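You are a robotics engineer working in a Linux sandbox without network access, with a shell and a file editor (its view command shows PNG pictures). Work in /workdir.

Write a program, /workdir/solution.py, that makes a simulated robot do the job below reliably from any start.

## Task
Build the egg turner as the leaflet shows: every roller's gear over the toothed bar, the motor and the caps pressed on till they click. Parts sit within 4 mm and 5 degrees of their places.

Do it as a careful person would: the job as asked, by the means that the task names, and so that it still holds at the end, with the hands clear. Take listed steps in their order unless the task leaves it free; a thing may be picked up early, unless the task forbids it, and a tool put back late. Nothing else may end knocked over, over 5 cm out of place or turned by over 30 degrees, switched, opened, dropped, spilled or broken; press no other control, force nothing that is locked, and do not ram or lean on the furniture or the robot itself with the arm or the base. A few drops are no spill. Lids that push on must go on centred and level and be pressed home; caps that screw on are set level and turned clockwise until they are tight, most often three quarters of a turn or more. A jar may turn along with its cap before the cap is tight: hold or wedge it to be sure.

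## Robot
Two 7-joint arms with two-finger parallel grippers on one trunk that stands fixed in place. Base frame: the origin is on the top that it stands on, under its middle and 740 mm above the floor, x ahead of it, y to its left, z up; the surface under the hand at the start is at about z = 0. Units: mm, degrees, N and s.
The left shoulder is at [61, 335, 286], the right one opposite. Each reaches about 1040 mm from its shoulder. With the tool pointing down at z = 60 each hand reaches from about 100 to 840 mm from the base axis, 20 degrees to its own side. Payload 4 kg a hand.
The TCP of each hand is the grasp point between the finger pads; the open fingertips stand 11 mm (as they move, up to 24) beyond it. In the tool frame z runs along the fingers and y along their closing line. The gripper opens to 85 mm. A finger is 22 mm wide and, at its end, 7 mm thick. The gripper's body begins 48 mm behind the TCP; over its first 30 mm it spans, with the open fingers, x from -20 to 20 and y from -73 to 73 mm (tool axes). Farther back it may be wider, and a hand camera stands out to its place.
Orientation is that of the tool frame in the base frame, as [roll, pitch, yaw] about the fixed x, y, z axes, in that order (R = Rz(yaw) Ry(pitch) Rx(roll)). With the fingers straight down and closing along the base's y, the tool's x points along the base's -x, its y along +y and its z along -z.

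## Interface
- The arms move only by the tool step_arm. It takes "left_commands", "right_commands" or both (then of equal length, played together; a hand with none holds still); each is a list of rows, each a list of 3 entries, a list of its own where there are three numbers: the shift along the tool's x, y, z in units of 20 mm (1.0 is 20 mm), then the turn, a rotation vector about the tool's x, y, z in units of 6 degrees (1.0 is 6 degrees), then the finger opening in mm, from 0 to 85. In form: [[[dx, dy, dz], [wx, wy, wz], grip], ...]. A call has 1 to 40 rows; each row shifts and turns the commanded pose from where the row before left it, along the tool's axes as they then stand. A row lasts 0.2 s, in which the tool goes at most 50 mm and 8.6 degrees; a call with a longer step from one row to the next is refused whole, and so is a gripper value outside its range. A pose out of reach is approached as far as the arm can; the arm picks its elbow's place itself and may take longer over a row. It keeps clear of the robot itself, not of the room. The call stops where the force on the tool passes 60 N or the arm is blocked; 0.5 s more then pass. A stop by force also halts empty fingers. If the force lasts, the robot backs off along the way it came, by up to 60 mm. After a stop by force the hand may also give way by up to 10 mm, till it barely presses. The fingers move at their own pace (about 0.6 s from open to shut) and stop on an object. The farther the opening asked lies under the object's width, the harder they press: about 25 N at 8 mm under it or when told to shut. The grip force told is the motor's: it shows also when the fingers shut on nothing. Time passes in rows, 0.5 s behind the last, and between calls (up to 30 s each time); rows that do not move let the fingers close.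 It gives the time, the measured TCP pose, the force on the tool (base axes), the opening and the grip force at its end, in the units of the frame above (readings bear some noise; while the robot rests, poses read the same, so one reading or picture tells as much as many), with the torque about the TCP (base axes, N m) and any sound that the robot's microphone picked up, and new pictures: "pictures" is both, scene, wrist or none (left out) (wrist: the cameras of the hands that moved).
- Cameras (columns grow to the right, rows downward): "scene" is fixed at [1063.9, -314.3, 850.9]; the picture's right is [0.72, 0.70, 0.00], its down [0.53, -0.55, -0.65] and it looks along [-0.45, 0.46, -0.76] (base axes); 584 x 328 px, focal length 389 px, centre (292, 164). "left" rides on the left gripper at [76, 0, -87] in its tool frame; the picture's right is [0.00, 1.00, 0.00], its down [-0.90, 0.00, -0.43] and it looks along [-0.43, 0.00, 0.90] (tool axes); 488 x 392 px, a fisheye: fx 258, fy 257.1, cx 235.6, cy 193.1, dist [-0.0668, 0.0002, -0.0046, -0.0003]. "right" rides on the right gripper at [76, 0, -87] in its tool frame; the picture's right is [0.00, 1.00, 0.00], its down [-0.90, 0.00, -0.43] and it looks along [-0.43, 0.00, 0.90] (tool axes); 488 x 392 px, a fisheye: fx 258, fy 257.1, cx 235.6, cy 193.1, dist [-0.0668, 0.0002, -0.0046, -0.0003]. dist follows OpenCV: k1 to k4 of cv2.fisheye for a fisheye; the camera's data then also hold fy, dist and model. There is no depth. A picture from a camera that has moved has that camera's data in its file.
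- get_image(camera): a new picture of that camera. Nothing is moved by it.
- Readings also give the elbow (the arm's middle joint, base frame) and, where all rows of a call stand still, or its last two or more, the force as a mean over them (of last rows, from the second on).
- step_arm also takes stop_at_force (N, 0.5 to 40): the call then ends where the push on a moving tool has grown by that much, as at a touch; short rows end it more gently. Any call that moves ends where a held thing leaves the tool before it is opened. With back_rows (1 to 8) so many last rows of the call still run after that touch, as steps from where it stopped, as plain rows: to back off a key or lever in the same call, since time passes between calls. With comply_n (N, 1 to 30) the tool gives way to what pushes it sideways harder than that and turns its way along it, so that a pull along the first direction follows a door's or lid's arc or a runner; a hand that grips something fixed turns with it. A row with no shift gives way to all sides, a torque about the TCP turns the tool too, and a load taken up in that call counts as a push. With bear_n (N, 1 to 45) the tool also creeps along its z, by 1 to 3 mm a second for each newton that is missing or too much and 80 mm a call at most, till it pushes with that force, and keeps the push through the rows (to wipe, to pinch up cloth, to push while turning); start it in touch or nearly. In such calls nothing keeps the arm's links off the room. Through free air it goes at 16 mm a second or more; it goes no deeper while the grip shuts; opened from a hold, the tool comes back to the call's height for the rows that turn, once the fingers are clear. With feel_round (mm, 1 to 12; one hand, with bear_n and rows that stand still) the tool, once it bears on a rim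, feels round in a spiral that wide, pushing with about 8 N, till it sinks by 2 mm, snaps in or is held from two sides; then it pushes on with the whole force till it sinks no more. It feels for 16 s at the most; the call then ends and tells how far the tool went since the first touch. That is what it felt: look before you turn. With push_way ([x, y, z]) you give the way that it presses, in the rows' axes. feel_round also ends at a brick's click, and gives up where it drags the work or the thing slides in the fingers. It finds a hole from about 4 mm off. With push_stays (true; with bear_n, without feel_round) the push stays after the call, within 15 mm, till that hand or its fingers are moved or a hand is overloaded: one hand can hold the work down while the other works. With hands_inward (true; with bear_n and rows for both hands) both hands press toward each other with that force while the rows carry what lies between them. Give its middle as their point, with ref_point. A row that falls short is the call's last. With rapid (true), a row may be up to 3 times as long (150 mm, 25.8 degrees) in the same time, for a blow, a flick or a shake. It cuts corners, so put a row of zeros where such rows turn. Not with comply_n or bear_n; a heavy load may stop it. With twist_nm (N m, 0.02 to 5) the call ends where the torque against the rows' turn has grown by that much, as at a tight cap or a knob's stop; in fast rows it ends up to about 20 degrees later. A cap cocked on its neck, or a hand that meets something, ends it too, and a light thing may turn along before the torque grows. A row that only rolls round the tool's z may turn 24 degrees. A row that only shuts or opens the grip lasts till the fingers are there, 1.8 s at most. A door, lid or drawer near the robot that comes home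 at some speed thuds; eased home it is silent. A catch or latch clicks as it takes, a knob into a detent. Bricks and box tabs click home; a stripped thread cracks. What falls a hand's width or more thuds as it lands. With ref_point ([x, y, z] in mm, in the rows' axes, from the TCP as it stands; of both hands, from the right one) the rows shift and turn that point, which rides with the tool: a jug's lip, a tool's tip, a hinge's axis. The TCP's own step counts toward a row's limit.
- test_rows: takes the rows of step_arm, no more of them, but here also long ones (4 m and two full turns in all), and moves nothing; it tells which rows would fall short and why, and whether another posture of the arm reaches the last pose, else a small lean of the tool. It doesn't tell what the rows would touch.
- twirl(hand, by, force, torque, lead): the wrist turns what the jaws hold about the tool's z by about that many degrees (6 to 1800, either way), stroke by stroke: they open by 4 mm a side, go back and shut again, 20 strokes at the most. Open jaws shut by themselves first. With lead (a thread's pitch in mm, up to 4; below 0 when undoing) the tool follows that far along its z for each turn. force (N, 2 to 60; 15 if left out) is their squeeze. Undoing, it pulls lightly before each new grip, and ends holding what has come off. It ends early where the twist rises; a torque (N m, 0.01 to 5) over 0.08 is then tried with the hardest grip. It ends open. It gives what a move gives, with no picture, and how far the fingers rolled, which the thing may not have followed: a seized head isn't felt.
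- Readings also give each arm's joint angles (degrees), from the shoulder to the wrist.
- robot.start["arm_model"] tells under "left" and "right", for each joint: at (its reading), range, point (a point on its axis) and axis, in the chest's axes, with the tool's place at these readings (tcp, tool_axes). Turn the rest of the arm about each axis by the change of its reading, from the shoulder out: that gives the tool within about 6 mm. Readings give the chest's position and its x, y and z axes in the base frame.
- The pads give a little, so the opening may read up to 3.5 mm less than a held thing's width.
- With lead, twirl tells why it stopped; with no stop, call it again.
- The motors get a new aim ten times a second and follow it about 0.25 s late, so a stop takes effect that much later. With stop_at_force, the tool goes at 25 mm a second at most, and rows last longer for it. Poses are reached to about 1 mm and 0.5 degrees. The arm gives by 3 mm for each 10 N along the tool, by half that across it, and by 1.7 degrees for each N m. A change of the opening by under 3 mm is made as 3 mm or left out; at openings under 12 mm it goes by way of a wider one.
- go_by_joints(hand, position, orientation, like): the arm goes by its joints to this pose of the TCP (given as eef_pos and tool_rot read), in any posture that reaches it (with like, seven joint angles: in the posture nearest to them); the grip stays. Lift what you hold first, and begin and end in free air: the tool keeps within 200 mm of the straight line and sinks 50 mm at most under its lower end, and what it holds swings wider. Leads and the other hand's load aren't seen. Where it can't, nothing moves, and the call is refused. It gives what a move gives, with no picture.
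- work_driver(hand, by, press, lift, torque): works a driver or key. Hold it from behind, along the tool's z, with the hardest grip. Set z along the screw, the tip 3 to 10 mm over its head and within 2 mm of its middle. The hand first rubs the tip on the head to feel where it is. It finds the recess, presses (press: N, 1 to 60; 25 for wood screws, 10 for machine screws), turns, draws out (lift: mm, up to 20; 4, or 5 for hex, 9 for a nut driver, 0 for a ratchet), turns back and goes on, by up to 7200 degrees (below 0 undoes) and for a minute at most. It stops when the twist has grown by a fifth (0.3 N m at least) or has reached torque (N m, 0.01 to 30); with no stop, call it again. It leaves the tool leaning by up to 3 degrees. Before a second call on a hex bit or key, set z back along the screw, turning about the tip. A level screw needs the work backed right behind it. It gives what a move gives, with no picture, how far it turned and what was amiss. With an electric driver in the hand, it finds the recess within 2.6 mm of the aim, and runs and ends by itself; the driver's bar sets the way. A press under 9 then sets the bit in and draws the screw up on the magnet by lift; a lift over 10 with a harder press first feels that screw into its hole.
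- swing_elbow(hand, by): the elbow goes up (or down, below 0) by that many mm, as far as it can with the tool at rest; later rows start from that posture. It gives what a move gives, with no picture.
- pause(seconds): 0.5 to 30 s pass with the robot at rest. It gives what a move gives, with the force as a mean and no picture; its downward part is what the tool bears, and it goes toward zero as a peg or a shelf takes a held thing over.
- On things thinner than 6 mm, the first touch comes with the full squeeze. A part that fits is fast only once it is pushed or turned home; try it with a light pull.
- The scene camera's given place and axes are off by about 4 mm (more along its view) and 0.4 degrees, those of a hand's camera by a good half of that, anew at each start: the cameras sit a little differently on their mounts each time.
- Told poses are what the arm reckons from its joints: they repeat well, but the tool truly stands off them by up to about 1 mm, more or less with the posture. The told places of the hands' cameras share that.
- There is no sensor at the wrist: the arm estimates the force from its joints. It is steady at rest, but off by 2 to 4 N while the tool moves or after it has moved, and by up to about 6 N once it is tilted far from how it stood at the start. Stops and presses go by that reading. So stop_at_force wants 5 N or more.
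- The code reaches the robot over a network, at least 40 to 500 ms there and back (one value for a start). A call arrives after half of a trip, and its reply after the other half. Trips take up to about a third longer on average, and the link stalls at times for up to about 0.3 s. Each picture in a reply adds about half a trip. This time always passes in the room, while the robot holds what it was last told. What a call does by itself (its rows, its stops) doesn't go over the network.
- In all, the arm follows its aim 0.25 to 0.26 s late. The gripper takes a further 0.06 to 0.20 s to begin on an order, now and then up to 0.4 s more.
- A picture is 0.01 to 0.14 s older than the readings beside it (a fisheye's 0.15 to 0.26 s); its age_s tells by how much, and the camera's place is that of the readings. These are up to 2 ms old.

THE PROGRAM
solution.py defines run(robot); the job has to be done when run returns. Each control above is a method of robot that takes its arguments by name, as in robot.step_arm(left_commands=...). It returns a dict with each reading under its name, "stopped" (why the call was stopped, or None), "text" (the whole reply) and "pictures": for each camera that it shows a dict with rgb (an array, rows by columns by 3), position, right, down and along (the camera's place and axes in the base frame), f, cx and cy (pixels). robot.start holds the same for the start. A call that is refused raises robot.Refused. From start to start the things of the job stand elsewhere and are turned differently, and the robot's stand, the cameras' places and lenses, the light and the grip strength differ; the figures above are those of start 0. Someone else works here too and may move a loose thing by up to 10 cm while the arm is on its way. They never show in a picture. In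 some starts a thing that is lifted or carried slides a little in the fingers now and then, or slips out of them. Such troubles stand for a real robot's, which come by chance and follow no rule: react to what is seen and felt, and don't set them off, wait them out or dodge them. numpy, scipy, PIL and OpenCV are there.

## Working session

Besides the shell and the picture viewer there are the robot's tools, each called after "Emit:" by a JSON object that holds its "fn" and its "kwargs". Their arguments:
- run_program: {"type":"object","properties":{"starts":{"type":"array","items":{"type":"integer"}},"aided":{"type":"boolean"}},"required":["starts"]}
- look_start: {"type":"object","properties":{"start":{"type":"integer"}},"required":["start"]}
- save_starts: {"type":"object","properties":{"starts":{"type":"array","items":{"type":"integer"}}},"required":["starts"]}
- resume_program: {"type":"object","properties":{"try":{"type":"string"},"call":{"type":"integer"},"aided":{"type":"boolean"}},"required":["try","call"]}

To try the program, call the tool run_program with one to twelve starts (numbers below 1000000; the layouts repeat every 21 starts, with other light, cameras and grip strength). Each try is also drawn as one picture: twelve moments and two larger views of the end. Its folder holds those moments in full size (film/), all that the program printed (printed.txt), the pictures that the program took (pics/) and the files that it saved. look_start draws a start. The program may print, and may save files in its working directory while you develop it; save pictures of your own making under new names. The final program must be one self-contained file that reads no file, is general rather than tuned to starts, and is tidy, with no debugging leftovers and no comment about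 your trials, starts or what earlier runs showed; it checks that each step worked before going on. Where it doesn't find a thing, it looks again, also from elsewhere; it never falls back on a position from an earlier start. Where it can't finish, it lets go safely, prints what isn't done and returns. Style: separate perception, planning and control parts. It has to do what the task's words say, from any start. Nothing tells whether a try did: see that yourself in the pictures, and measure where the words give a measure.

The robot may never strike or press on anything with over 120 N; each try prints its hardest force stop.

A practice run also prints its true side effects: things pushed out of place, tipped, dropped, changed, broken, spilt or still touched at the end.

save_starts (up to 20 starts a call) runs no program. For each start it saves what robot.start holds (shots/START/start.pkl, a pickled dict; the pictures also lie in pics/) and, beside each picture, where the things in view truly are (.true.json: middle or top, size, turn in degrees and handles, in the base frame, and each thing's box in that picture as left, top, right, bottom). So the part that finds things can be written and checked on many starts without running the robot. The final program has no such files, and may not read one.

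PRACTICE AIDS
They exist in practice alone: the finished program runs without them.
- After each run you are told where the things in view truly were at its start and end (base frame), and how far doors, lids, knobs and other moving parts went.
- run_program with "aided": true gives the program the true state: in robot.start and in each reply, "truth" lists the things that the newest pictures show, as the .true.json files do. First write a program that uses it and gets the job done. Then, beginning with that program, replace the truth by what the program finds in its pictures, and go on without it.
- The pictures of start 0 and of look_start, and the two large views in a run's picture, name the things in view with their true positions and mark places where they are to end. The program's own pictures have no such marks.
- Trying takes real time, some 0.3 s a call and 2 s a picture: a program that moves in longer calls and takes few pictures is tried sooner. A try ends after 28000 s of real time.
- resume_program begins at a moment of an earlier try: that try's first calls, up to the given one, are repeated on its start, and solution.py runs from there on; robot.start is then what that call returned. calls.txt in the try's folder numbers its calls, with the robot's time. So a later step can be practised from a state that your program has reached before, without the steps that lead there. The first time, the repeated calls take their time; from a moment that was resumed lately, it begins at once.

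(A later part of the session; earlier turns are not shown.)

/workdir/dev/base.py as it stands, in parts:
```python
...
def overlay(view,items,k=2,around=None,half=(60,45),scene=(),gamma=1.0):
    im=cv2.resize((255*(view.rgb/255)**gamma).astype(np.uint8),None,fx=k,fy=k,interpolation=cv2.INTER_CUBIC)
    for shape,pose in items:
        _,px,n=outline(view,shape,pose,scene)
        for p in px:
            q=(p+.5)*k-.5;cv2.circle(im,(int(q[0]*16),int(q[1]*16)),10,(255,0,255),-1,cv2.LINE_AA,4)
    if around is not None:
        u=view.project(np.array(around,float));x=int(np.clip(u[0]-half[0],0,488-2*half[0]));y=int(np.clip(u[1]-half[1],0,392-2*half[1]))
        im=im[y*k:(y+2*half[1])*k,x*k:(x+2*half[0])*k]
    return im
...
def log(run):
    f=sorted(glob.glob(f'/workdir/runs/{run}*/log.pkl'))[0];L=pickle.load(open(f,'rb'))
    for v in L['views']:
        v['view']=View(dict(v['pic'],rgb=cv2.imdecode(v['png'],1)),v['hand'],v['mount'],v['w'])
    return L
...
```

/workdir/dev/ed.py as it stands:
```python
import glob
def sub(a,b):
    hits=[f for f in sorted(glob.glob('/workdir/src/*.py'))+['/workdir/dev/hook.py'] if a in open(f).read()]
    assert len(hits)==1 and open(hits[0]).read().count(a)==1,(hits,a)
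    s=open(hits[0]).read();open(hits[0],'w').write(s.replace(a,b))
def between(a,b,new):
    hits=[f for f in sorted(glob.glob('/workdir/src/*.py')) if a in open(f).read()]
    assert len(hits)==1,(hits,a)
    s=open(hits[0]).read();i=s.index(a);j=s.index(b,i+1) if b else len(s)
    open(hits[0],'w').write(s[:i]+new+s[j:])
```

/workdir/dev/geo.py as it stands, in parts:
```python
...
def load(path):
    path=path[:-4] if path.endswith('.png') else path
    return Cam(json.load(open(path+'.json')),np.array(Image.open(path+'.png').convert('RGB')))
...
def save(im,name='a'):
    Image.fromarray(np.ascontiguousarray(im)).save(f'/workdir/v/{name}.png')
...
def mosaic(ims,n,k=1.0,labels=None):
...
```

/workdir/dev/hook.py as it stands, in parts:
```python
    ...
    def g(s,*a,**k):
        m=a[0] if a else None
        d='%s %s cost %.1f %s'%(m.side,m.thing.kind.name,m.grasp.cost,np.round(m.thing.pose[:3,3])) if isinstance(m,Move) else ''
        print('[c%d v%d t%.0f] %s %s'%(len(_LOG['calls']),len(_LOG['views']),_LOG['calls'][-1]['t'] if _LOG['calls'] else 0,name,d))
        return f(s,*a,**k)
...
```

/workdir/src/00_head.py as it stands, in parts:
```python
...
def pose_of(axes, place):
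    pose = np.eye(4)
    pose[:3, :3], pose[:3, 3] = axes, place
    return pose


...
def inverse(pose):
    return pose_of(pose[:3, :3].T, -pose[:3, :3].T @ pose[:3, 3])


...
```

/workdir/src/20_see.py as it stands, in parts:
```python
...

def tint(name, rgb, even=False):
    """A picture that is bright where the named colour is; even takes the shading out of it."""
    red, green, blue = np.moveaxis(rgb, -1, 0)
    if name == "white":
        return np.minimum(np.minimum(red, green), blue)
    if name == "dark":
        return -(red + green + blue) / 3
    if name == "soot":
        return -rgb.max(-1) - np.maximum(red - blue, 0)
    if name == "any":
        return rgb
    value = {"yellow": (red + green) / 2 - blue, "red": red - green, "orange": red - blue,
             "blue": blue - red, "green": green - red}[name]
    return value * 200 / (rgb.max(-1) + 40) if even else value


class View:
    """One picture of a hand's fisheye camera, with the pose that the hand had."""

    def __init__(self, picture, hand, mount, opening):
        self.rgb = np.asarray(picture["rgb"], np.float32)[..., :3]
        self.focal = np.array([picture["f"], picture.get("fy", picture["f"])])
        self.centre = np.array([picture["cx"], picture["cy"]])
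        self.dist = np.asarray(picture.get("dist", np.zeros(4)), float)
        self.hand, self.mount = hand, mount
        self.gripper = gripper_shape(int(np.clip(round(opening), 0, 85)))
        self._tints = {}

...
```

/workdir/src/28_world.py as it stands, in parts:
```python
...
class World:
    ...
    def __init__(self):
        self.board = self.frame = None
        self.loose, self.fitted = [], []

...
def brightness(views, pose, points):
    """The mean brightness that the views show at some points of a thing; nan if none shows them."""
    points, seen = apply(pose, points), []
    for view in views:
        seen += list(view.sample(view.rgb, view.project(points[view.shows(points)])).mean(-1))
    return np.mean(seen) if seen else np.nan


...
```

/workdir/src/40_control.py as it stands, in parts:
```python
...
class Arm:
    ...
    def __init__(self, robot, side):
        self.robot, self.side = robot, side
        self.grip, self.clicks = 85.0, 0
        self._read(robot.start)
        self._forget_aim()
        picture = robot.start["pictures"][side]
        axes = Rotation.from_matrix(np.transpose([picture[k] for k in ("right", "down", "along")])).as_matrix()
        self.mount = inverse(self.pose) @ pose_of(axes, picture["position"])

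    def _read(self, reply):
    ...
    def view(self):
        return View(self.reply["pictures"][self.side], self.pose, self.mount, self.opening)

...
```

View /workdir/v/a.png

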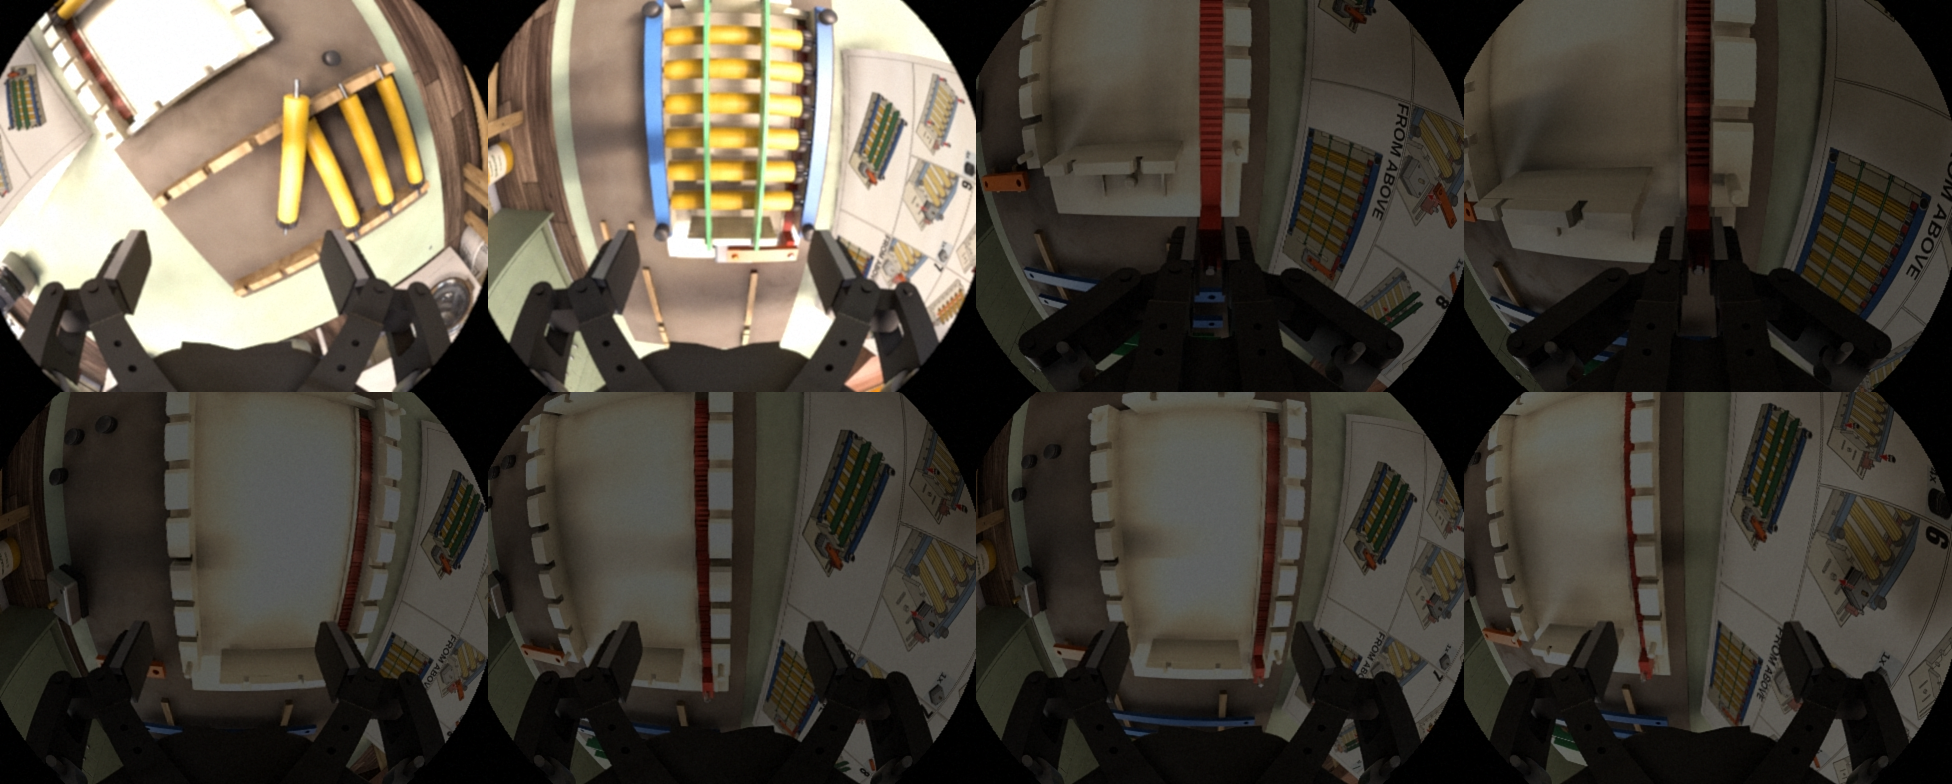

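```bash
cd /workdir; cat > dev/t.py <<'E'
from base import *
yy,xx=np.indices((392,488));m=(np.hypot(xx-240,yy-194)<215)&(yy<300)
rows=[]
for r in sorted(glob.glob('/workdir/runs/01[234]_start*/log.pkl')):
    L=pickle.load(open(r,'rb'))
    for side in('left','right'):
        V=[v for v in L['views'] if v['side']==side][:40]
        S=[]
        for v in V[:40:3]:
            im=cv2.imdecode(v['png'],1).astype(np.float32);g=im.mean(-1)
            n=np.median(np.abs(g-cv2.blur(g,(3,3)))[m])*1.48
            S.append((*np.percentile(g[m],(50,90,98)),n,*im[m].mean(0)))
        S=np.array(S);c=np.median(S[:,4:],0)
        rows.append((np.median(S[:,1]),r[14:-8],side[0],np.median(S[:,:4],0),S[:,1].min(),S[:,1].max(),c/c[1]))
rows.sort(key=lambda r:r[0])
for r in rows[:12]+rows[12:-6:8]+rows[-6:]: print(r[1],r[2],r[3],'p90 range %.0f-%.0f'%r[4:6],r[6])
c=np.array([r[6] for r in rows]);print(len(rows),c.min(0),c.max(0),np.median(c,0))
E
cd dev; python t.py | cut -c1-300
```

```text
014_start111 l [49.5  87.17 91.83  1.21] p90 range 74-98 [1.11 1.   0.85]
012_start5 l [102.17 185.   205.     2.27] p90 range 149-231 [1.07 1.   0.85]
012_start10 r [107.83 185.17 206.83   1.67] p90 range 130-248 [1.13 1.   0.78]
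013_start37 r [113.   186.67 221.33   1.21] p90 range 164-246 [1.12 1.   0.78]
012_start3 r [110.67 187.   215.33   1.04] p90 range 150-254 [1.04 1.   0.83]
013_start6 r [109.67 188.67 228.33   1.37] p90 range 164-231 [1.19 1.   0.77]
013_start11 l [122.17 189.67 221.33   1.51] p90 range 159-230 [1.05 1.   0.83]
014_start101 r [114.   190.67 235.     1.15] p90 range 161-251 [1.14 1.   0.73]
014_start106 r [117.17 191.   228.     1.34] p90 range 163-239 [1.16 1.   0.76]
014_start107 r [109.17 193.5  237.17   1.89] p90 range 170-251 [1.16 1.   0.78]
012_start4 r [111.67 195.   227.67   1.64] p90 range 171-223 [1.12 1.   0.78]
014_start101 l [111.67 196.5  212.17   2.19] p90 range 160-231 [1.11 1.   0.77]
013_start11 r [106.67 197.33 216.67   2.3 ] p90 range 147-228 [1.18 1.   0.69]
013_start12 r [123.67 203.67 223.81   2.19] p90 range 172-225 [1.09 1.   0.76]
014_start100 r [121.33 211.33 241.67   0.99] p90 range 162-253 [1.12 1.   0.8 ]
012_start4 l [134.5  215.17 236.5    1.37] p90 range 170-251 [1.14 1.   0.85]
014_start103 r [137.33 224.33 254.     1.1 ] p90 range 193-255 [1.14 1.   0.83]
012_start13 l [150.33 230.33 242.83   2.03] p90 range 209-255 [1.08 1.   0.84]
013_start29 l [149.5  237.5  249.33   1.62] p90 range 201-254 [1.02 1.   0.87]
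013_start12 l [161.33 238.67 248.67   2.25] p90 range 209-254 [1.04 1.   0.85]
014_start104 l [153.   240.5  253.5    0.82] p90 range 183-254 [1.12 1.   0.8 ]
014_start102 r [163.17 243.5  254.67   2.03] p90 range 207-254 [1.08 1.   0.78]
014_start108 l [152.67 245.   252.33   1.59] p90 range 183-254 [1.09 1.   0.87]
014_start103 l [163.17 251.67 255.     1.21] p90 range 226-255 [1.11 1.   0.87]
64 [0.99 1.   0.69] [1.21 1.   0.92] [1.1 1.  0.8]
```

```bash
cd /workdir; ls runs/014_start111/pics | head -8; cat runs/014_start111/pics/$(ls runs/014_start111/pics | grep json | head -1) | head -c 700; ls shots | tr '\n' ' '
```

```text
000_left.json
000_left.png
000_right.json
000_right.png
000_scene.json
000_scene.png
007_right.json
007_right.png
{"position": [432.3, 367.4, 369.1], "right": [0.0015, 1.0, 0.0002], "down": [0.9029, -0.0013, 0.4298], "along": [0.4298, -0.0005, -0.9029], "f": 258.0, "cx": 235.6, "cy": 193.1, "fy": 257.1, "dist": [-0.0668, 0.0002, -0.0046, -0.0003], "model": "fisheye", "age_s": 0.229}0 1 10 11 12 13 14 15 16 17 18 19 2 20 3 4 5 6 7 8 9 
```

Emit:
{"fn": "save_starts", "kwargs": {"starts": [111,103,102,104,108,100,101,105,106,107,109,110]}}

```text
shots/111: start.pkl, pics/000_scene.true.json, pics/000_right.true.json, pics/000_left.true.json
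shots/103: start.pkl, pics/000_scene.true.json, pics/000_right.true.json, pics/000_left.true.json
shots/102: start.pkl, pics/000_scene.true.json, pics/000_right.true.json, pics/000_left.true.json
shots/104: start.pkl, pics/000_scene.true.json, pics/000_right.true.json, pics/000_left.true.json
shots/108: start.pkl, pics/000_scene.true.json, pics/000_right.true.json, pics/000_left.true.json
shots/100: start.pkl, pics/000_scene.true.json, pics/000_right.true.json, pics/000_left.true.json
shots/101: start.pkl, pics/000_scene.true.json, pics/000_right.true.json, pics/000_left.true.json
shots/105: start.pkl, pics/000_scene.true.json, pics/000_right.true.json, pics/000_left.true.json
shots/106: start.pkl, pics/000_scene.true.json, pics/000_right.true.json, pics/000_left.true.json
shots/107: start.pkl, pics/000_scene.true.json, pics/000_right.true.json, pics/000_left.true.json
shots/109: start.pkl, pics/000_scene.true.json, pics/000_right.true.json, pics/000_left.true.json
shots/110: start.pkl, pics/000_scene.true.json, pics/000_right.true.json, pics/000_left.true.json
```

```bash
cd /workdir; cat > dev/t.py <<'E'
from base import *
ims=[];lab=[]
for st in (111,103,108,101):
    for s in('left','right'):
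        ims.append(cv2.imread(f'/workdir/shots/{st}/pics/000_{s}.png')[...,::-1].copy());lab.append(f'{st} {s}')
save(mosaic(ims,4,labels=lab))
yy,xx=np.indices((392,488));m=(np.hypot(xx-240,yy-194)<215)
for st in sorted(map(int,[p.split('/')[-1] for p in glob.glob('/workdir/shots/*')])):
    print(st,end=': ')
    for s in('left','right'):
        g=cv2.imread(f'/workdir/shots/{st}/pics/000_{s}.png').mean(-1)
        print(np.percentile(g[m],(50,90,99)).astype(int),end=' ')
    print(end='| ')
E
cd dev; python t.py | cut -c1-3000
```

```text
0: [110 219 248] [152 232 255] | 1: [110 203 226] [130 195 238] | 2: [109 210 241] [127 188 234] | 3: [115 202 234] [130 191 246] | 4: [ 92 214 251] [133 190 248] | 5: [ 95 174 200] [107 180 237] | 6: [ 86 177 210] [100 174 216] | 7: [ 92 203 224] [139 215 250] | 8: [129 218 243] [141 202 246] | 9: [124 232 255] [147 189 233] | 10: [106 192 240] [120 171 218] | 11: [ 78 189 201] [126 201 233] | 12: [102 201 240] [109 174 221] | 13: [111 201 244] [155 216 251] | 14: [ 97 199 220] [ 61 152 169] | 15: [ 96 200 211] [111 179 234] | 16: [135 226 249] [141 194 235] | 17: [ 89 208 222] [114 200 251] | 18: [ 93 189 213] [129 218 237] | 19: [109 204 246] [108 174 207] | 20: [ 81 189 241] [129 206 253] | 100: [ 90 176 192] [141 193 234] | 101: [106 162 219] [ 94 166 223] | 102: [105 229 255] [160 232 251] | 103: [131 208 252] [117 194 246] | 104: [130 217 244] [129 205 254] | 105: [113 210 233] [ 74 178 202] | 106: [105 195 229] [106 169 220] | 107: [ 97 212 230] [125 201 234] | 108: [114 217 227] [ 86 192 202] | 109: [ 85 176 208] [142 205 249] | 110: [107 192 213] [109 185 237] | 111: [28 67 82] [137 197 244] | 
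```

View /workdir/v/a.png

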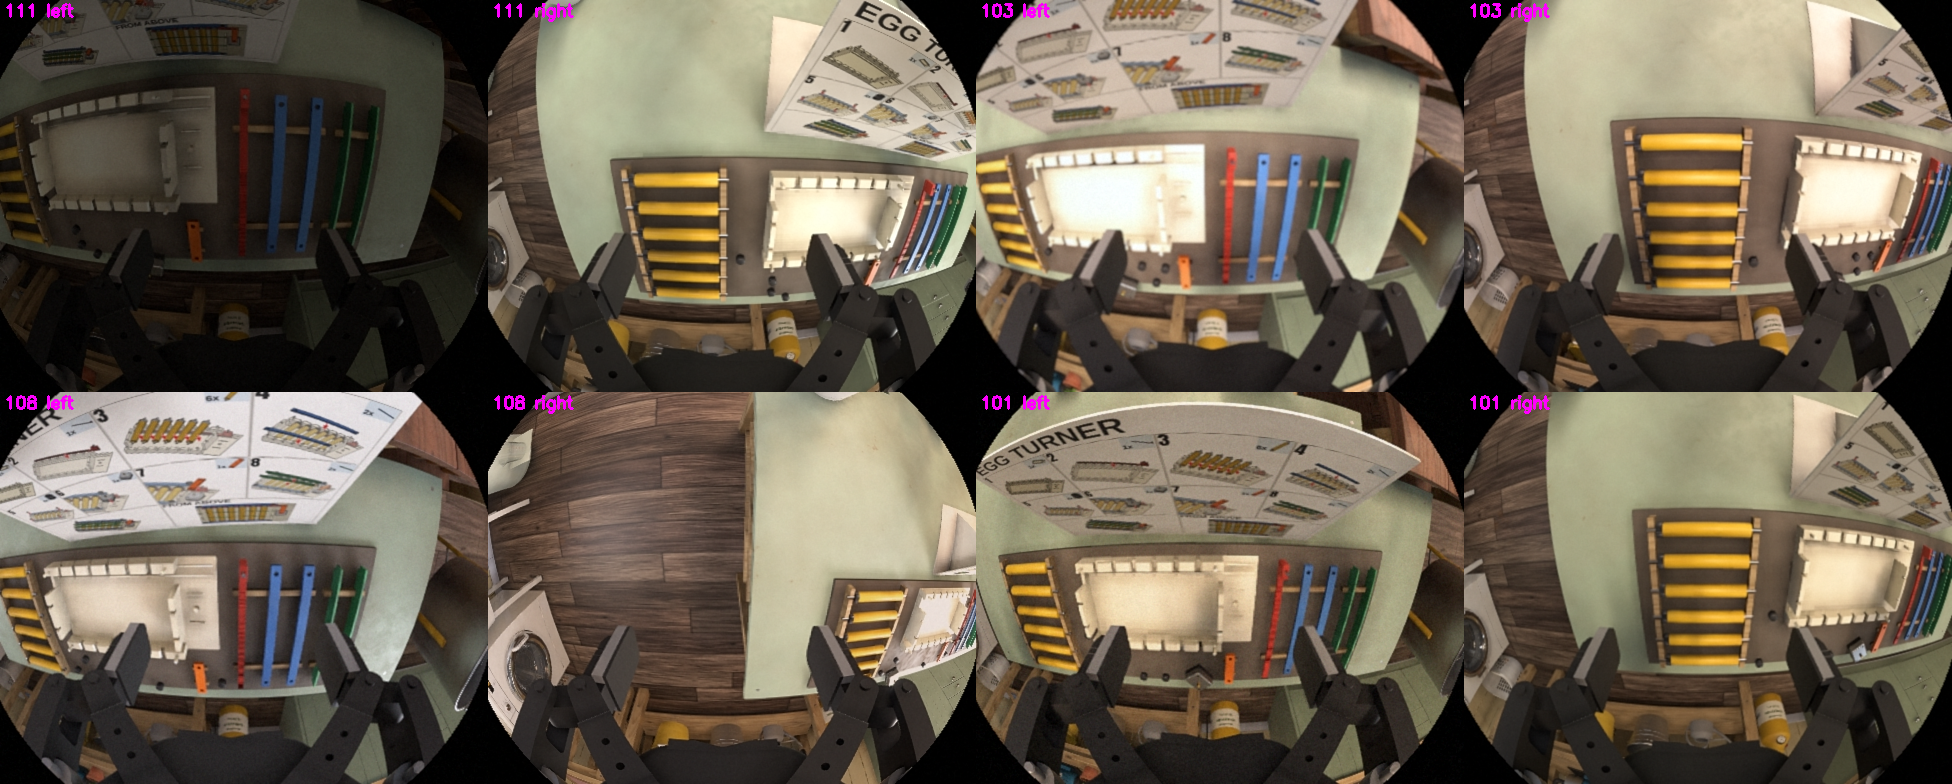

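Emit:
{"fn": "save_starts", "kwargs": {"starts": [2000,2001,2002,2003,2004,2005,2006,2007,2008,2009,2010,2011,2012,2013,2014,2015,2016,2017,2018,2019]}}

```text
shots/2000: start.pkl, pics/000_scene.true.json, pics/000_right.true.json, pics/000_left.true.json
shots/2001: start.pkl, pics/000_scene.true.json, pics/000_right.true.json, pics/000_left.true.json
shots/2002: start.pkl, pics/000_scene.true.json, pics/000_right.true.json, pics/000_left.true.json
shots/2003: start.pkl, pics/000_scene.true.json, pics/000_right.true.json, pics/000_left.true.json
shots/2004: start.pkl, pics/000_scene.true.json, pics/000_right.true.json, pics/000_left.true.json
shots/2005: start.pkl, pics/000_scene.true.json, pics/000_right.true.json, pics/000_left.true.json
shots/2006: start.pkl, pics/000_scene.true.json, pics/000_right.true.json, pics/000_left.true.json
shots/2007: start.pkl, pics/000_scene.true.json, pics/000_right.true.json, pics/000_left.true.json
shots/2008: start.pkl, pics/000_scene.true.json, pics/000_right.true.json, pics/000_left.true.json
shots/2009: start.pkl, pics/000_scene.true.json, pics/000_right.true.json, pics/000_left.true.json
shots/2010: start.pkl, pics/000_scene.true.json, pics/000_right.true.json, pics/000_left.true.json
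shots/2011: start.pkl, pics/000_scene.true.json, pics/000_right.true.json, pics/000_left.true.json
shots/2012: start.pkl, pics/000_scene.true.json, pics/000_right.true.json, pics/000_left.true.json
shots/2013: start.pkl, pics/000_scene.true.json, pics/000_right.true.json, pics/000_left.true.json
shots/2014: start.pkl, pics/000_scene.true.json, pics/000_right.true.json, pics/000_left.true.json
shots/2015: start.pkl, pics/000_scene.true.json, pics/000_right.true.json, pics/000_left.true.json
shots/2016: start.pkl, pics/000_scene.true.json, pics/000_right.true.json, pics/000_left.true.json
shots/2017: start.pkl, pics/000_scene.true.json, pics/000_right.true.json, pics/000_left.true.json
shots/2018: start.pkl, pics/000_scene.true.json, pics/000_right.true.json, pics/000_left.true.json
shots/2019: start.pkl, pics/000_scene.true.json, pics/000_right.true.json, pics/000_left.true.json
```

Emit:
{"fn": "save_starts", "kwargs": {"starts": [2020,2021,2022,2023,2024,2025,2026,2027,2028,2029,2030,2031,2032,2033,2034,2035,2036,2037,2038,2039]}}

```text
shots/2020: start.pkl, pics/000_scene.true.json, pics/000_right.true.json, pics/000_left.true.json
shots/2021: start.pkl, pics/000_scene.true.json, pics/000_right.true.json, pics/000_left.true.json
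shots/2022: start.pkl, pics/000_scene.true.json, pics/000_right.true.json, pics/000_left.true.json
shots/2023: start.pkl, pics/000_scene.true.json, pics/000_right.true.json, pics/000_left.true.json
shots/2024: start.pkl, pics/000_scene.true.json, pics/000_right.true.json, pics/000_left.true.json
shots/2025: start.pkl, pics/000_scene.true.json, pics/000_right.true.json, pics/000_left.true.json
shots/2026: start.pkl, pics/000_scene.true.json, pics/000_right.true.json, pics/000_left.true.json
shots/2027: start.pkl, pics/000_scene.true.json, pics/000_right.true.json, pics/000_left.true.json
shots/2028: start.pkl, pics/000_scene.true.json, pics/000_right.true.json, pics/000_left.true.json
shots/2029: start.pkl, pics/000_scene.true.json, pics/000_right.true.json, pics/000_left.true.json
shots/2030: start.pkl, pics/000_scene.true.json, pics/000_right.true.json, pics/000_left.true.json
shots/2031: start.pkl, pics/000_scene.true.json, pics/000_right.true.json, pics/000_left.true.json
shots/2032: start.pkl, pics/000_scene.true.json, pics/000_right.true.json, pics/000_left.true.json
shots/2033: start.pkl, pics/000_scene.true.json, pics/000_right.true.json, pics/000_left.true.json
shots/2034: start.pkl, pics/000_scene.true.json, pics/000_right.true.json, pics/000_left.true.json
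shots/2035: start.pkl, pics/000_scene.true.json, pics/000_right.true.json, pics/000_left.true.json
shots/2036: start.pkl, pics/000_scene.true.json, pics/000_right.true.json, pics/000_left.true.json
shots/2037: start.pkl, pics/000_scene.true.json, pics/000_right.true.json, pics/000_left.true.json
shots/2038: start.pkl, pics/000_scene.true.json, pics/000_right.true.json, pics/000_left.true.json
shots/2039: start.pkl, pics/000_scene.true.json, pics/000_right.true.json, pics/000_left.true.json
```

Emit:
{"fn": "save_starts", "kwargs": {"starts": [2040,2041,2042,2043,2044,2045,2046,2047,2048,2049,2050,2051,2052,2053,2054,2055,2056,2057,2058,2059]}}

```text
shots/2040: start.pkl, pics/000_scene.true.json, pics/000_right.true.json, pics/000_left.true.json
shots/2041: start.pkl, pics/000_scene.true.json, pics/000_right.true.json, pics/000_left.true.json
shots/2042: start.pkl, pics/000_scene.true.json, pics/000_right.true.json, pics/000_left.true.json
shots/2043: start.pkl, pics/000_scene.true.json, pics/000_right.true.json, pics/000_left.true.json
shots/2044: start.pkl, pics/000_scene.true.json, pics/000_right.true.json, pics/000_left.true.json
shots/2045: start.pkl, pics/000_scene.true.json, pics/000_right.true.json, pics/000_left.true.json
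shots/2046: start.pkl, pics/000_scene.true.json, pics/000_right.true.json, pics/000_left.true.json
shots/2047: start.pkl, pics/000_scene.true.json, pics/000_right.true.json, pics/000_left.true.json
shots/2048: start.pkl, pics/000_scene.true.json, pics/000_right.true.json, pics/000_left.true.json
shots/2049: start.pkl, pics/000_scene.true.json, pics/000_right.true.json, pics/000_left.true.json
shots/2050: start.pkl, pics/000_scene.true.json, pics/000_right.true.json, pics/000_left.true.json
shots/2051: start.pkl, pics/000_scene.true.json, pics/000_right.true.json, pics/000_left.true.json
shots/2052: start.pkl, pics/000_scene.true.json, pics/000_right.true.json, pics/000_left.true.json
shots/2053: start.pkl, pics/000_scene.true.json, pics/000_right.true.json, pics/000_left.true.json
shots/2054: start.pkl, pics/000_scene.true.json, pics/000_right.true.json, pics/000_left.true.json
shots/2055: start.pkl, pics/000_scene.true.json, pics/000_right.true.json, pics/000_left.true.json
shots/2056: start.pkl, pics/000_scene.true.json, pics/000_right.true.json, pics/000_left.true.json
shots/2057: start.pkl, pics/000_scene.true.json, pics/000_right.true.json, pics/000_left.true.json
shots/2058: start.pkl, pics/000_scene.true.json, pics/000_right.true.json, pics/000_left.true.json
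shots/2059: start.pkl, pics/000_scene.true.json, pics/000_right.true.json, pics/000_left.true.json
```

Emit:
{"fn": "save_starts", "kwargs": {"starts": [2060,2061,2062,2063,2064,2065,2066,2067,2068,2069,2070,2071,2072,2073,2074,2075,2076,2077,2078,2079]}}

```text
shots/2060: start.pkl, pics/000_scene.true.json, pics/000_right.true.json, pics/000_left.true.json
shots/2061: start.pkl, pics/000_scene.true.json, pics/000_right.true.json, pics/000_left.true.json
shots/2062: start.pkl, pics/000_scene.true.json, pics/000_right.true.json, pics/000_left.true.json
shots/2063: start.pkl, pics/000_scene.true.json, pics/000_right.true.json, pics/000_left.true.json
shots/2064: start.pkl, pics/000_scene.true.json, pics/000_right.true.json, pics/000_left.true.json
shots/2065: start.pkl, pics/000_scene.true.json, pics/000_right.true.json, pics/000_left.true.json
shots/2066: start.pkl, pics/000_scene.true.json, pics/000_right.true.json, pics/000_left.true.json
shots/2067: start.pkl, pics/000_scene.true.json, pics/000_right.true.json, pics/000_left.true.json
shots/2068: start.pkl, pics/000_scene.true.json, pics/000_right.true.json, pics/000_left.true.json
shots/2069: start.pkl, pics/000_scene.true.json, pics/000_right.true.json, pics/000_left.true.json
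shots/2070: start.pkl, pics/000_scene.true.json, pics/000_right.true.json, pics/000_left.true.json
shots/2071: start.pkl, pics/000_scene.true.json, pics/000_right.true.json, pics/000_left.true.json
shots/2072: start.pkl, pics/000_scene.true.json, pics/000_right.true.json, pics/000_left.true.json
shots/2073: start.pkl, pics/000_scene.true.json, pics/000_right.true.json, pics/000_left.true.json
shots/2074: start.pkl, pics/000_scene.true.json, pics/000_right.true.json, pics/000_left.true.json
shots/2075: start.pkl, pics/000_scene.true.json, pics/000_right.true.json, pics/000_left.true.json
shots/2076: start.pkl, pics/000_scene.true.json, pics/000_right.true.json, pics/000_left.true.json
shots/2077: start.pkl, pics/000_scene.true.json, pics/000_right.true.json, pics/000_left.true.json
shots/2078: start.pkl, pics/000_scene.true.json, pics/000_right.true.json, pics/000_left.true.json
shots/2079: start.pkl, pics/000_scene.true.json, pics/000_right.true.json, pics/000_left.true.json
```

```bash
cd /workdir; cat > dev/t.py <<'E'
from base import *
yy,xx=np.indices((392,488));m=(np.hypot(xx-240,yy-194)<215)
R=[]
for st in sorted(map(int,[p.split('/')[-1] for p in glob.glob('/workdir/shots/*')])):
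    for s in('left','right'):
        im=cv2.imread(f'/workdir/shots/{st}/pics/000_{s}.png')[...,::-1].astype(np.float32);g=im.mean(-1)
        n=np.median(np.abs(g-cv2.blur(g,(3,3)))[m])*1.48
        body=np.median(im[360:385,215:265].reshape(-1,3),0)
        gr=lambda a: np.percentile(np.hypot(*np.gradient(a))[m],99)
        sharp=gr(cv2.GaussianBlur(g,(0,0),.5))/gr(cv2.GaussianBlur(g,(0,0),2))
        b=im[m&(g>np.percentile(g[m],70))&(g<np.percentile(g[m],90))].mean(0)
        R.append((st,s=='left',*np.percentile(g[m],(50,90,99)),n,sharp,b[0]/b[1],b[2]/b[1],body.mean()))
R=np.array(R)
for j,n in ((3,'p90'),(5,'noise'),(6,'sharp'),(7,'r/g'),(8,'b/g'),(9,'body')):
    o=R[R[:,j].argsort()];f=lambda r:'%d%s:%.2f'%(r[0],'rl'[int(r[1])],r[j])
    print(n,' '.join(map(f,o[:6])),'... %.2f ...'%np.median(R[:,j]),' '.join(map(f,o[-5:])))
E
cd dev; python t.py | cut -c1-3000
```

```text
p90 111l:67.33 2071r:151.33 14r:152.67 2044l:153.67 2000r:157.33 2037r:160.00 ... 197.17 ... 2054l:239.67 2068l:242.67 2070l:247.33 2065r:249.00 2005l:254.67
noise 2011r:0.77 15r:0.82 2003l:0.82 19r:0.82 2050r:0.82 2044r:0.82 ... 1.53 ... 2058r:2.58 101l:2.58 12l:2.63 2052l:2.74 5l:2.85
sharp 2057r:1.64 2006l:1.70 6l:1.71 2021r:1.74 2077l:1.74 2060l:1.75 ... 2.12 ... 2025r:2.57 5l:2.60 2047r:2.66 2074l:2.71 2052l:2.74
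r/g 2029l:0.92 20l:0.95 2004r:0.96 1r:0.96 2024r:0.97 3r:0.97 ... 1.03 ... 105l:1.11 3l:1.11 2057r:1.13 17l:1.15 105r:1.16
b/g 2050r:0.76 101r:0.77 2057r:0.77 2023r:0.78 2037r:0.78 2071r:0.78 ... 0.85 ... 2028l:0.93 9l:0.94 2005l:0.94 108l:0.95 2025l:0.96
body 111l:6.00 10r:22.00 2004r:22.67 2033r:24.00 2071l:24.33 2078l:24.67 ... 34.33 ... 19l:45.00 2024r:46.33 2059l:48.33 2054l:49.67 2065r:51.00
```

```bash
cd /workdir; cat > dev/e.py <<'E'
from ed import *
sub('''    def __init__(self, picture, hand, mount, opening):
        self.rgb = np.asarray(picture["rgb"], np.float32)[..., :3]
''','''    def __init__(self, picture, hand, mount, opening, gain):
        self.rgb = (np.asarray(picture["rgb"], np.float32)[..., :3] + TONE_OFFSET) * gain - TONE_OFFSET
''')
sub('''def tint(name, rgb, even=False):''','''TONE_OFFSET = 14.0              # with it added, an sRGB value grows in proportion with a change of exposure


def exposure_gain(picture):
    """The gain that brings a dim camera's pictures up to the usual brightness."""
    light = np.percentile(np.mean(picture["rgb"], axis=-1), 95)
    return float(np.clip((200 + TONE_OFFSET) / (light + TONE_OFFSET), 1, 6))


def tint(name, rgb, even=False):''')
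sub('''        self.mount = inverse(self.pose) @ pose_of(axes, picture["position"])
''','''        self.mount, self.gain = inverse(self.pose) @ pose_of(axes, picture["position"]), exposure_gain(picture)
''')
sub('''self.pose, self.mount, self.opening)''','''self.pose, self.mount, self.opening, self.gain)''')
E
cd dev; python e.py; python - <<'E'
s=open('base.py').read()
s=s.replace("""    for v in L['views']:
        v['view']=View(dict(v['pic'],rgb=cv2.imdecode(v['png'],1)),v['hand'],v['mount'],v['w'])""","""    G={s:exposure_gain(dict(rgb=cv2.imread(f[:-7]+f'pics/000_{s}.png'))) for s in('left','right')}
    for v in L['views']:
        v['view']=View(dict(v['pic'],rgb=cv2.imdecode(v['png'],1)),v['hand'],v['mount'],v['w'],G[v['side']])""").replace("(255*(view.rgb/255)**gamma)","(255*(np.clip(view.rgb,0,255)/255)**gamma)")
open('base.py','w').write(s)
E
cd ..; for s in 102 107; do echo == $s; grep -B4 -A3 "roller doesn't sit" runs/014_start$s/printed.txt; done | cut -c1-140; echo; grep -h "toothed bar" runs/014_start*/printed.txt | grep "down\|check" | cut -c1-100
```

```text
== 102
  held 0.77/1.00/99  [ 0.6  0.1 -0.1 -0.  -0.2 -0. ]
  down roller [-0.4 -0.1  0.1] [-0.6 -0.8  2. ] False
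  gap 0.1 0.99/1.00/99
  check roller 0.91/0.54/251 [-0.3  0.   1.9] [-0.3  0.6  3.8]
Trouble: a roller doesn't sit in its place.
[c93 v47 t277] recover 
[c97 v49 t283] pick right roller cost 5.2 [529. 132.  35.]
  held 0.77/0.94/99 SLID [ 0.3  0.  -2.5  0.  -1.3 -0. ]
--
  check roller 0.92/0.76/237 [ 1.4 -0.6  0.5] [ 1.4 -0.5  2.5]
  review roller 0.93/0.91/244 [ 2.2 -1.2  2.9] [ 2.2 -0.5  3.1]
  frame in doubt 0.66/0.75/996
  check roller 0.94/0.74/237 [ 3.2 -0.3  2.4] [ 3.2 -0.2  3.3]
Trouble: a roller doesn't sit in its place.
[c149 v76 t402] recover 
[c154 v78 t414] pick left roller cost 4.0 [532. 205.  32.]
  held 0.94/1.00/99  [ 0.2 -0.  -0.1  0.  -0.1  0. ]
== 107
  held 0.99/1.00/98  [ 0.5 -0.1 -0.5  0.   0.3 -0. ]
  down roller [ 0.3 -0.   0.2] [-0.6 -1.3  0.6] False
  gap 0.5 0.97/1.00/94
  check roller 0.96/0.68/234 [2.3 0.4 3.3] [2.3 0.3 3.1]
Trouble: a roller doesn't sit in its place.
[c124 v62 t365] recover 
  check roller 0.99/1.00/225 [1.6 0.1 0.8] [1.6 0.3 1.6]
  review roller 0.99/1.00/237 [1.  0.6 0.2] [1.  0.9 0.3]

  down toothed bar [-0.4  0.3 -0.3] [ 1.5 -0.5  0.2] False
  check toothed bar 0.96/0.94/147 [-0.3  1.  -1.7] [-0.5  1.  -1.2]
  down toothed bar [0.3 0.7 0.1] [ 3.2 -0.3  1.3] False
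  check toothed bar 0.75/0.85/151 [-0.   1.  -1.6] [-0.5  1.  -1.3]
  down toothed bar [ 0.4  0.1 -0.4] [0.  4.  2.6] False
  check toothed bar 0.99/0.94/147 [ 0.2  0.8 -2.2] [ 0.   0.8 -1.6]
  down toothed bar [ 0.2 -0.   3.8] [ 0.3 -0.6 -2.7] True
  check toothed bar 0.72/0.94/194 [ 0.7  0.9 -1.8] [ 0.3  0.9 -0.4]
  down toothed bar [ 0.5 -0.2 -0.3] [ 0.4 -1.3  1. ] False
  check toothed bar 0.86/0.90/151 [-0.1  0.7 -1.1] [-0.4  0.7 -0.9]
  down toothed bar [0.4 0.1 4.5] [-0.4 -0.4  0.2] True
Trouble: the toothed bar didn't go down into its place.
  down toothed bar [ 0.3 -0.6  2.6] [-0.5 -0.9  4.9] False
  check toothed bar 0.98/1.00/182 [ 0.6  2.7 -1.4] [-0.1  2.7 -0.5]
  down toothed bar [ 0.4  0.  -0.1] [-0.4  0.   0.8] False
  check toothed bar 0.97/0.89/148 [-0.1  0.9 -1.5] [-0.5  0.9 -1.2]
  down toothed bar [0.1 0.5 1. ] [-0.2 -0.4  6. ] False
  check toothed bar 0.98/0.92/149 [-0.1  0.3 -1.7] [ 0.2  0.3 -0.6]
  down toothed bar [1.  0.2 6.2] [-1.1  0.6 -0.8] True
Trouble: the toothed bar didn't go down into its place.
  down toothed bar [ 0.2 -0.7  1.7] [-0.8  1.8  6. ] False
  check toothed bar 0.94/0.97/149 [-0.1  1.8 -1.5] [-0.2  1.8 -1.2]
  down toothed bar [0.8 0.3 0.9] [-1.6  1.   3.8] False
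  check toothed bar 0.95/0.88/151 [ 0.4  1.8 -1.2] [0.1 1.7 0.3]
  down toothed bar [ 0.5  0.3 -0.5] [ 2.3 -1.1  0.5] False
  check toothed bar 0.94/0.89/147 [-0.2  0.9 -1.9] [-0.6  0.9 -0.9]
  down toothed bar [ 0.8 -0.4  5.1] [ 0.6  1.4 -0.8] True
Trouble: the toothed bar didn't go down into its place.
  down toothed bar [-0.2  0.8  0.3] [ 1.7 -0.6 -0.7] False
  check toothed bar 0.23/0.38/151 [ 0.5  0.5 -0.1] [-0.8  0.5  1.2]
```

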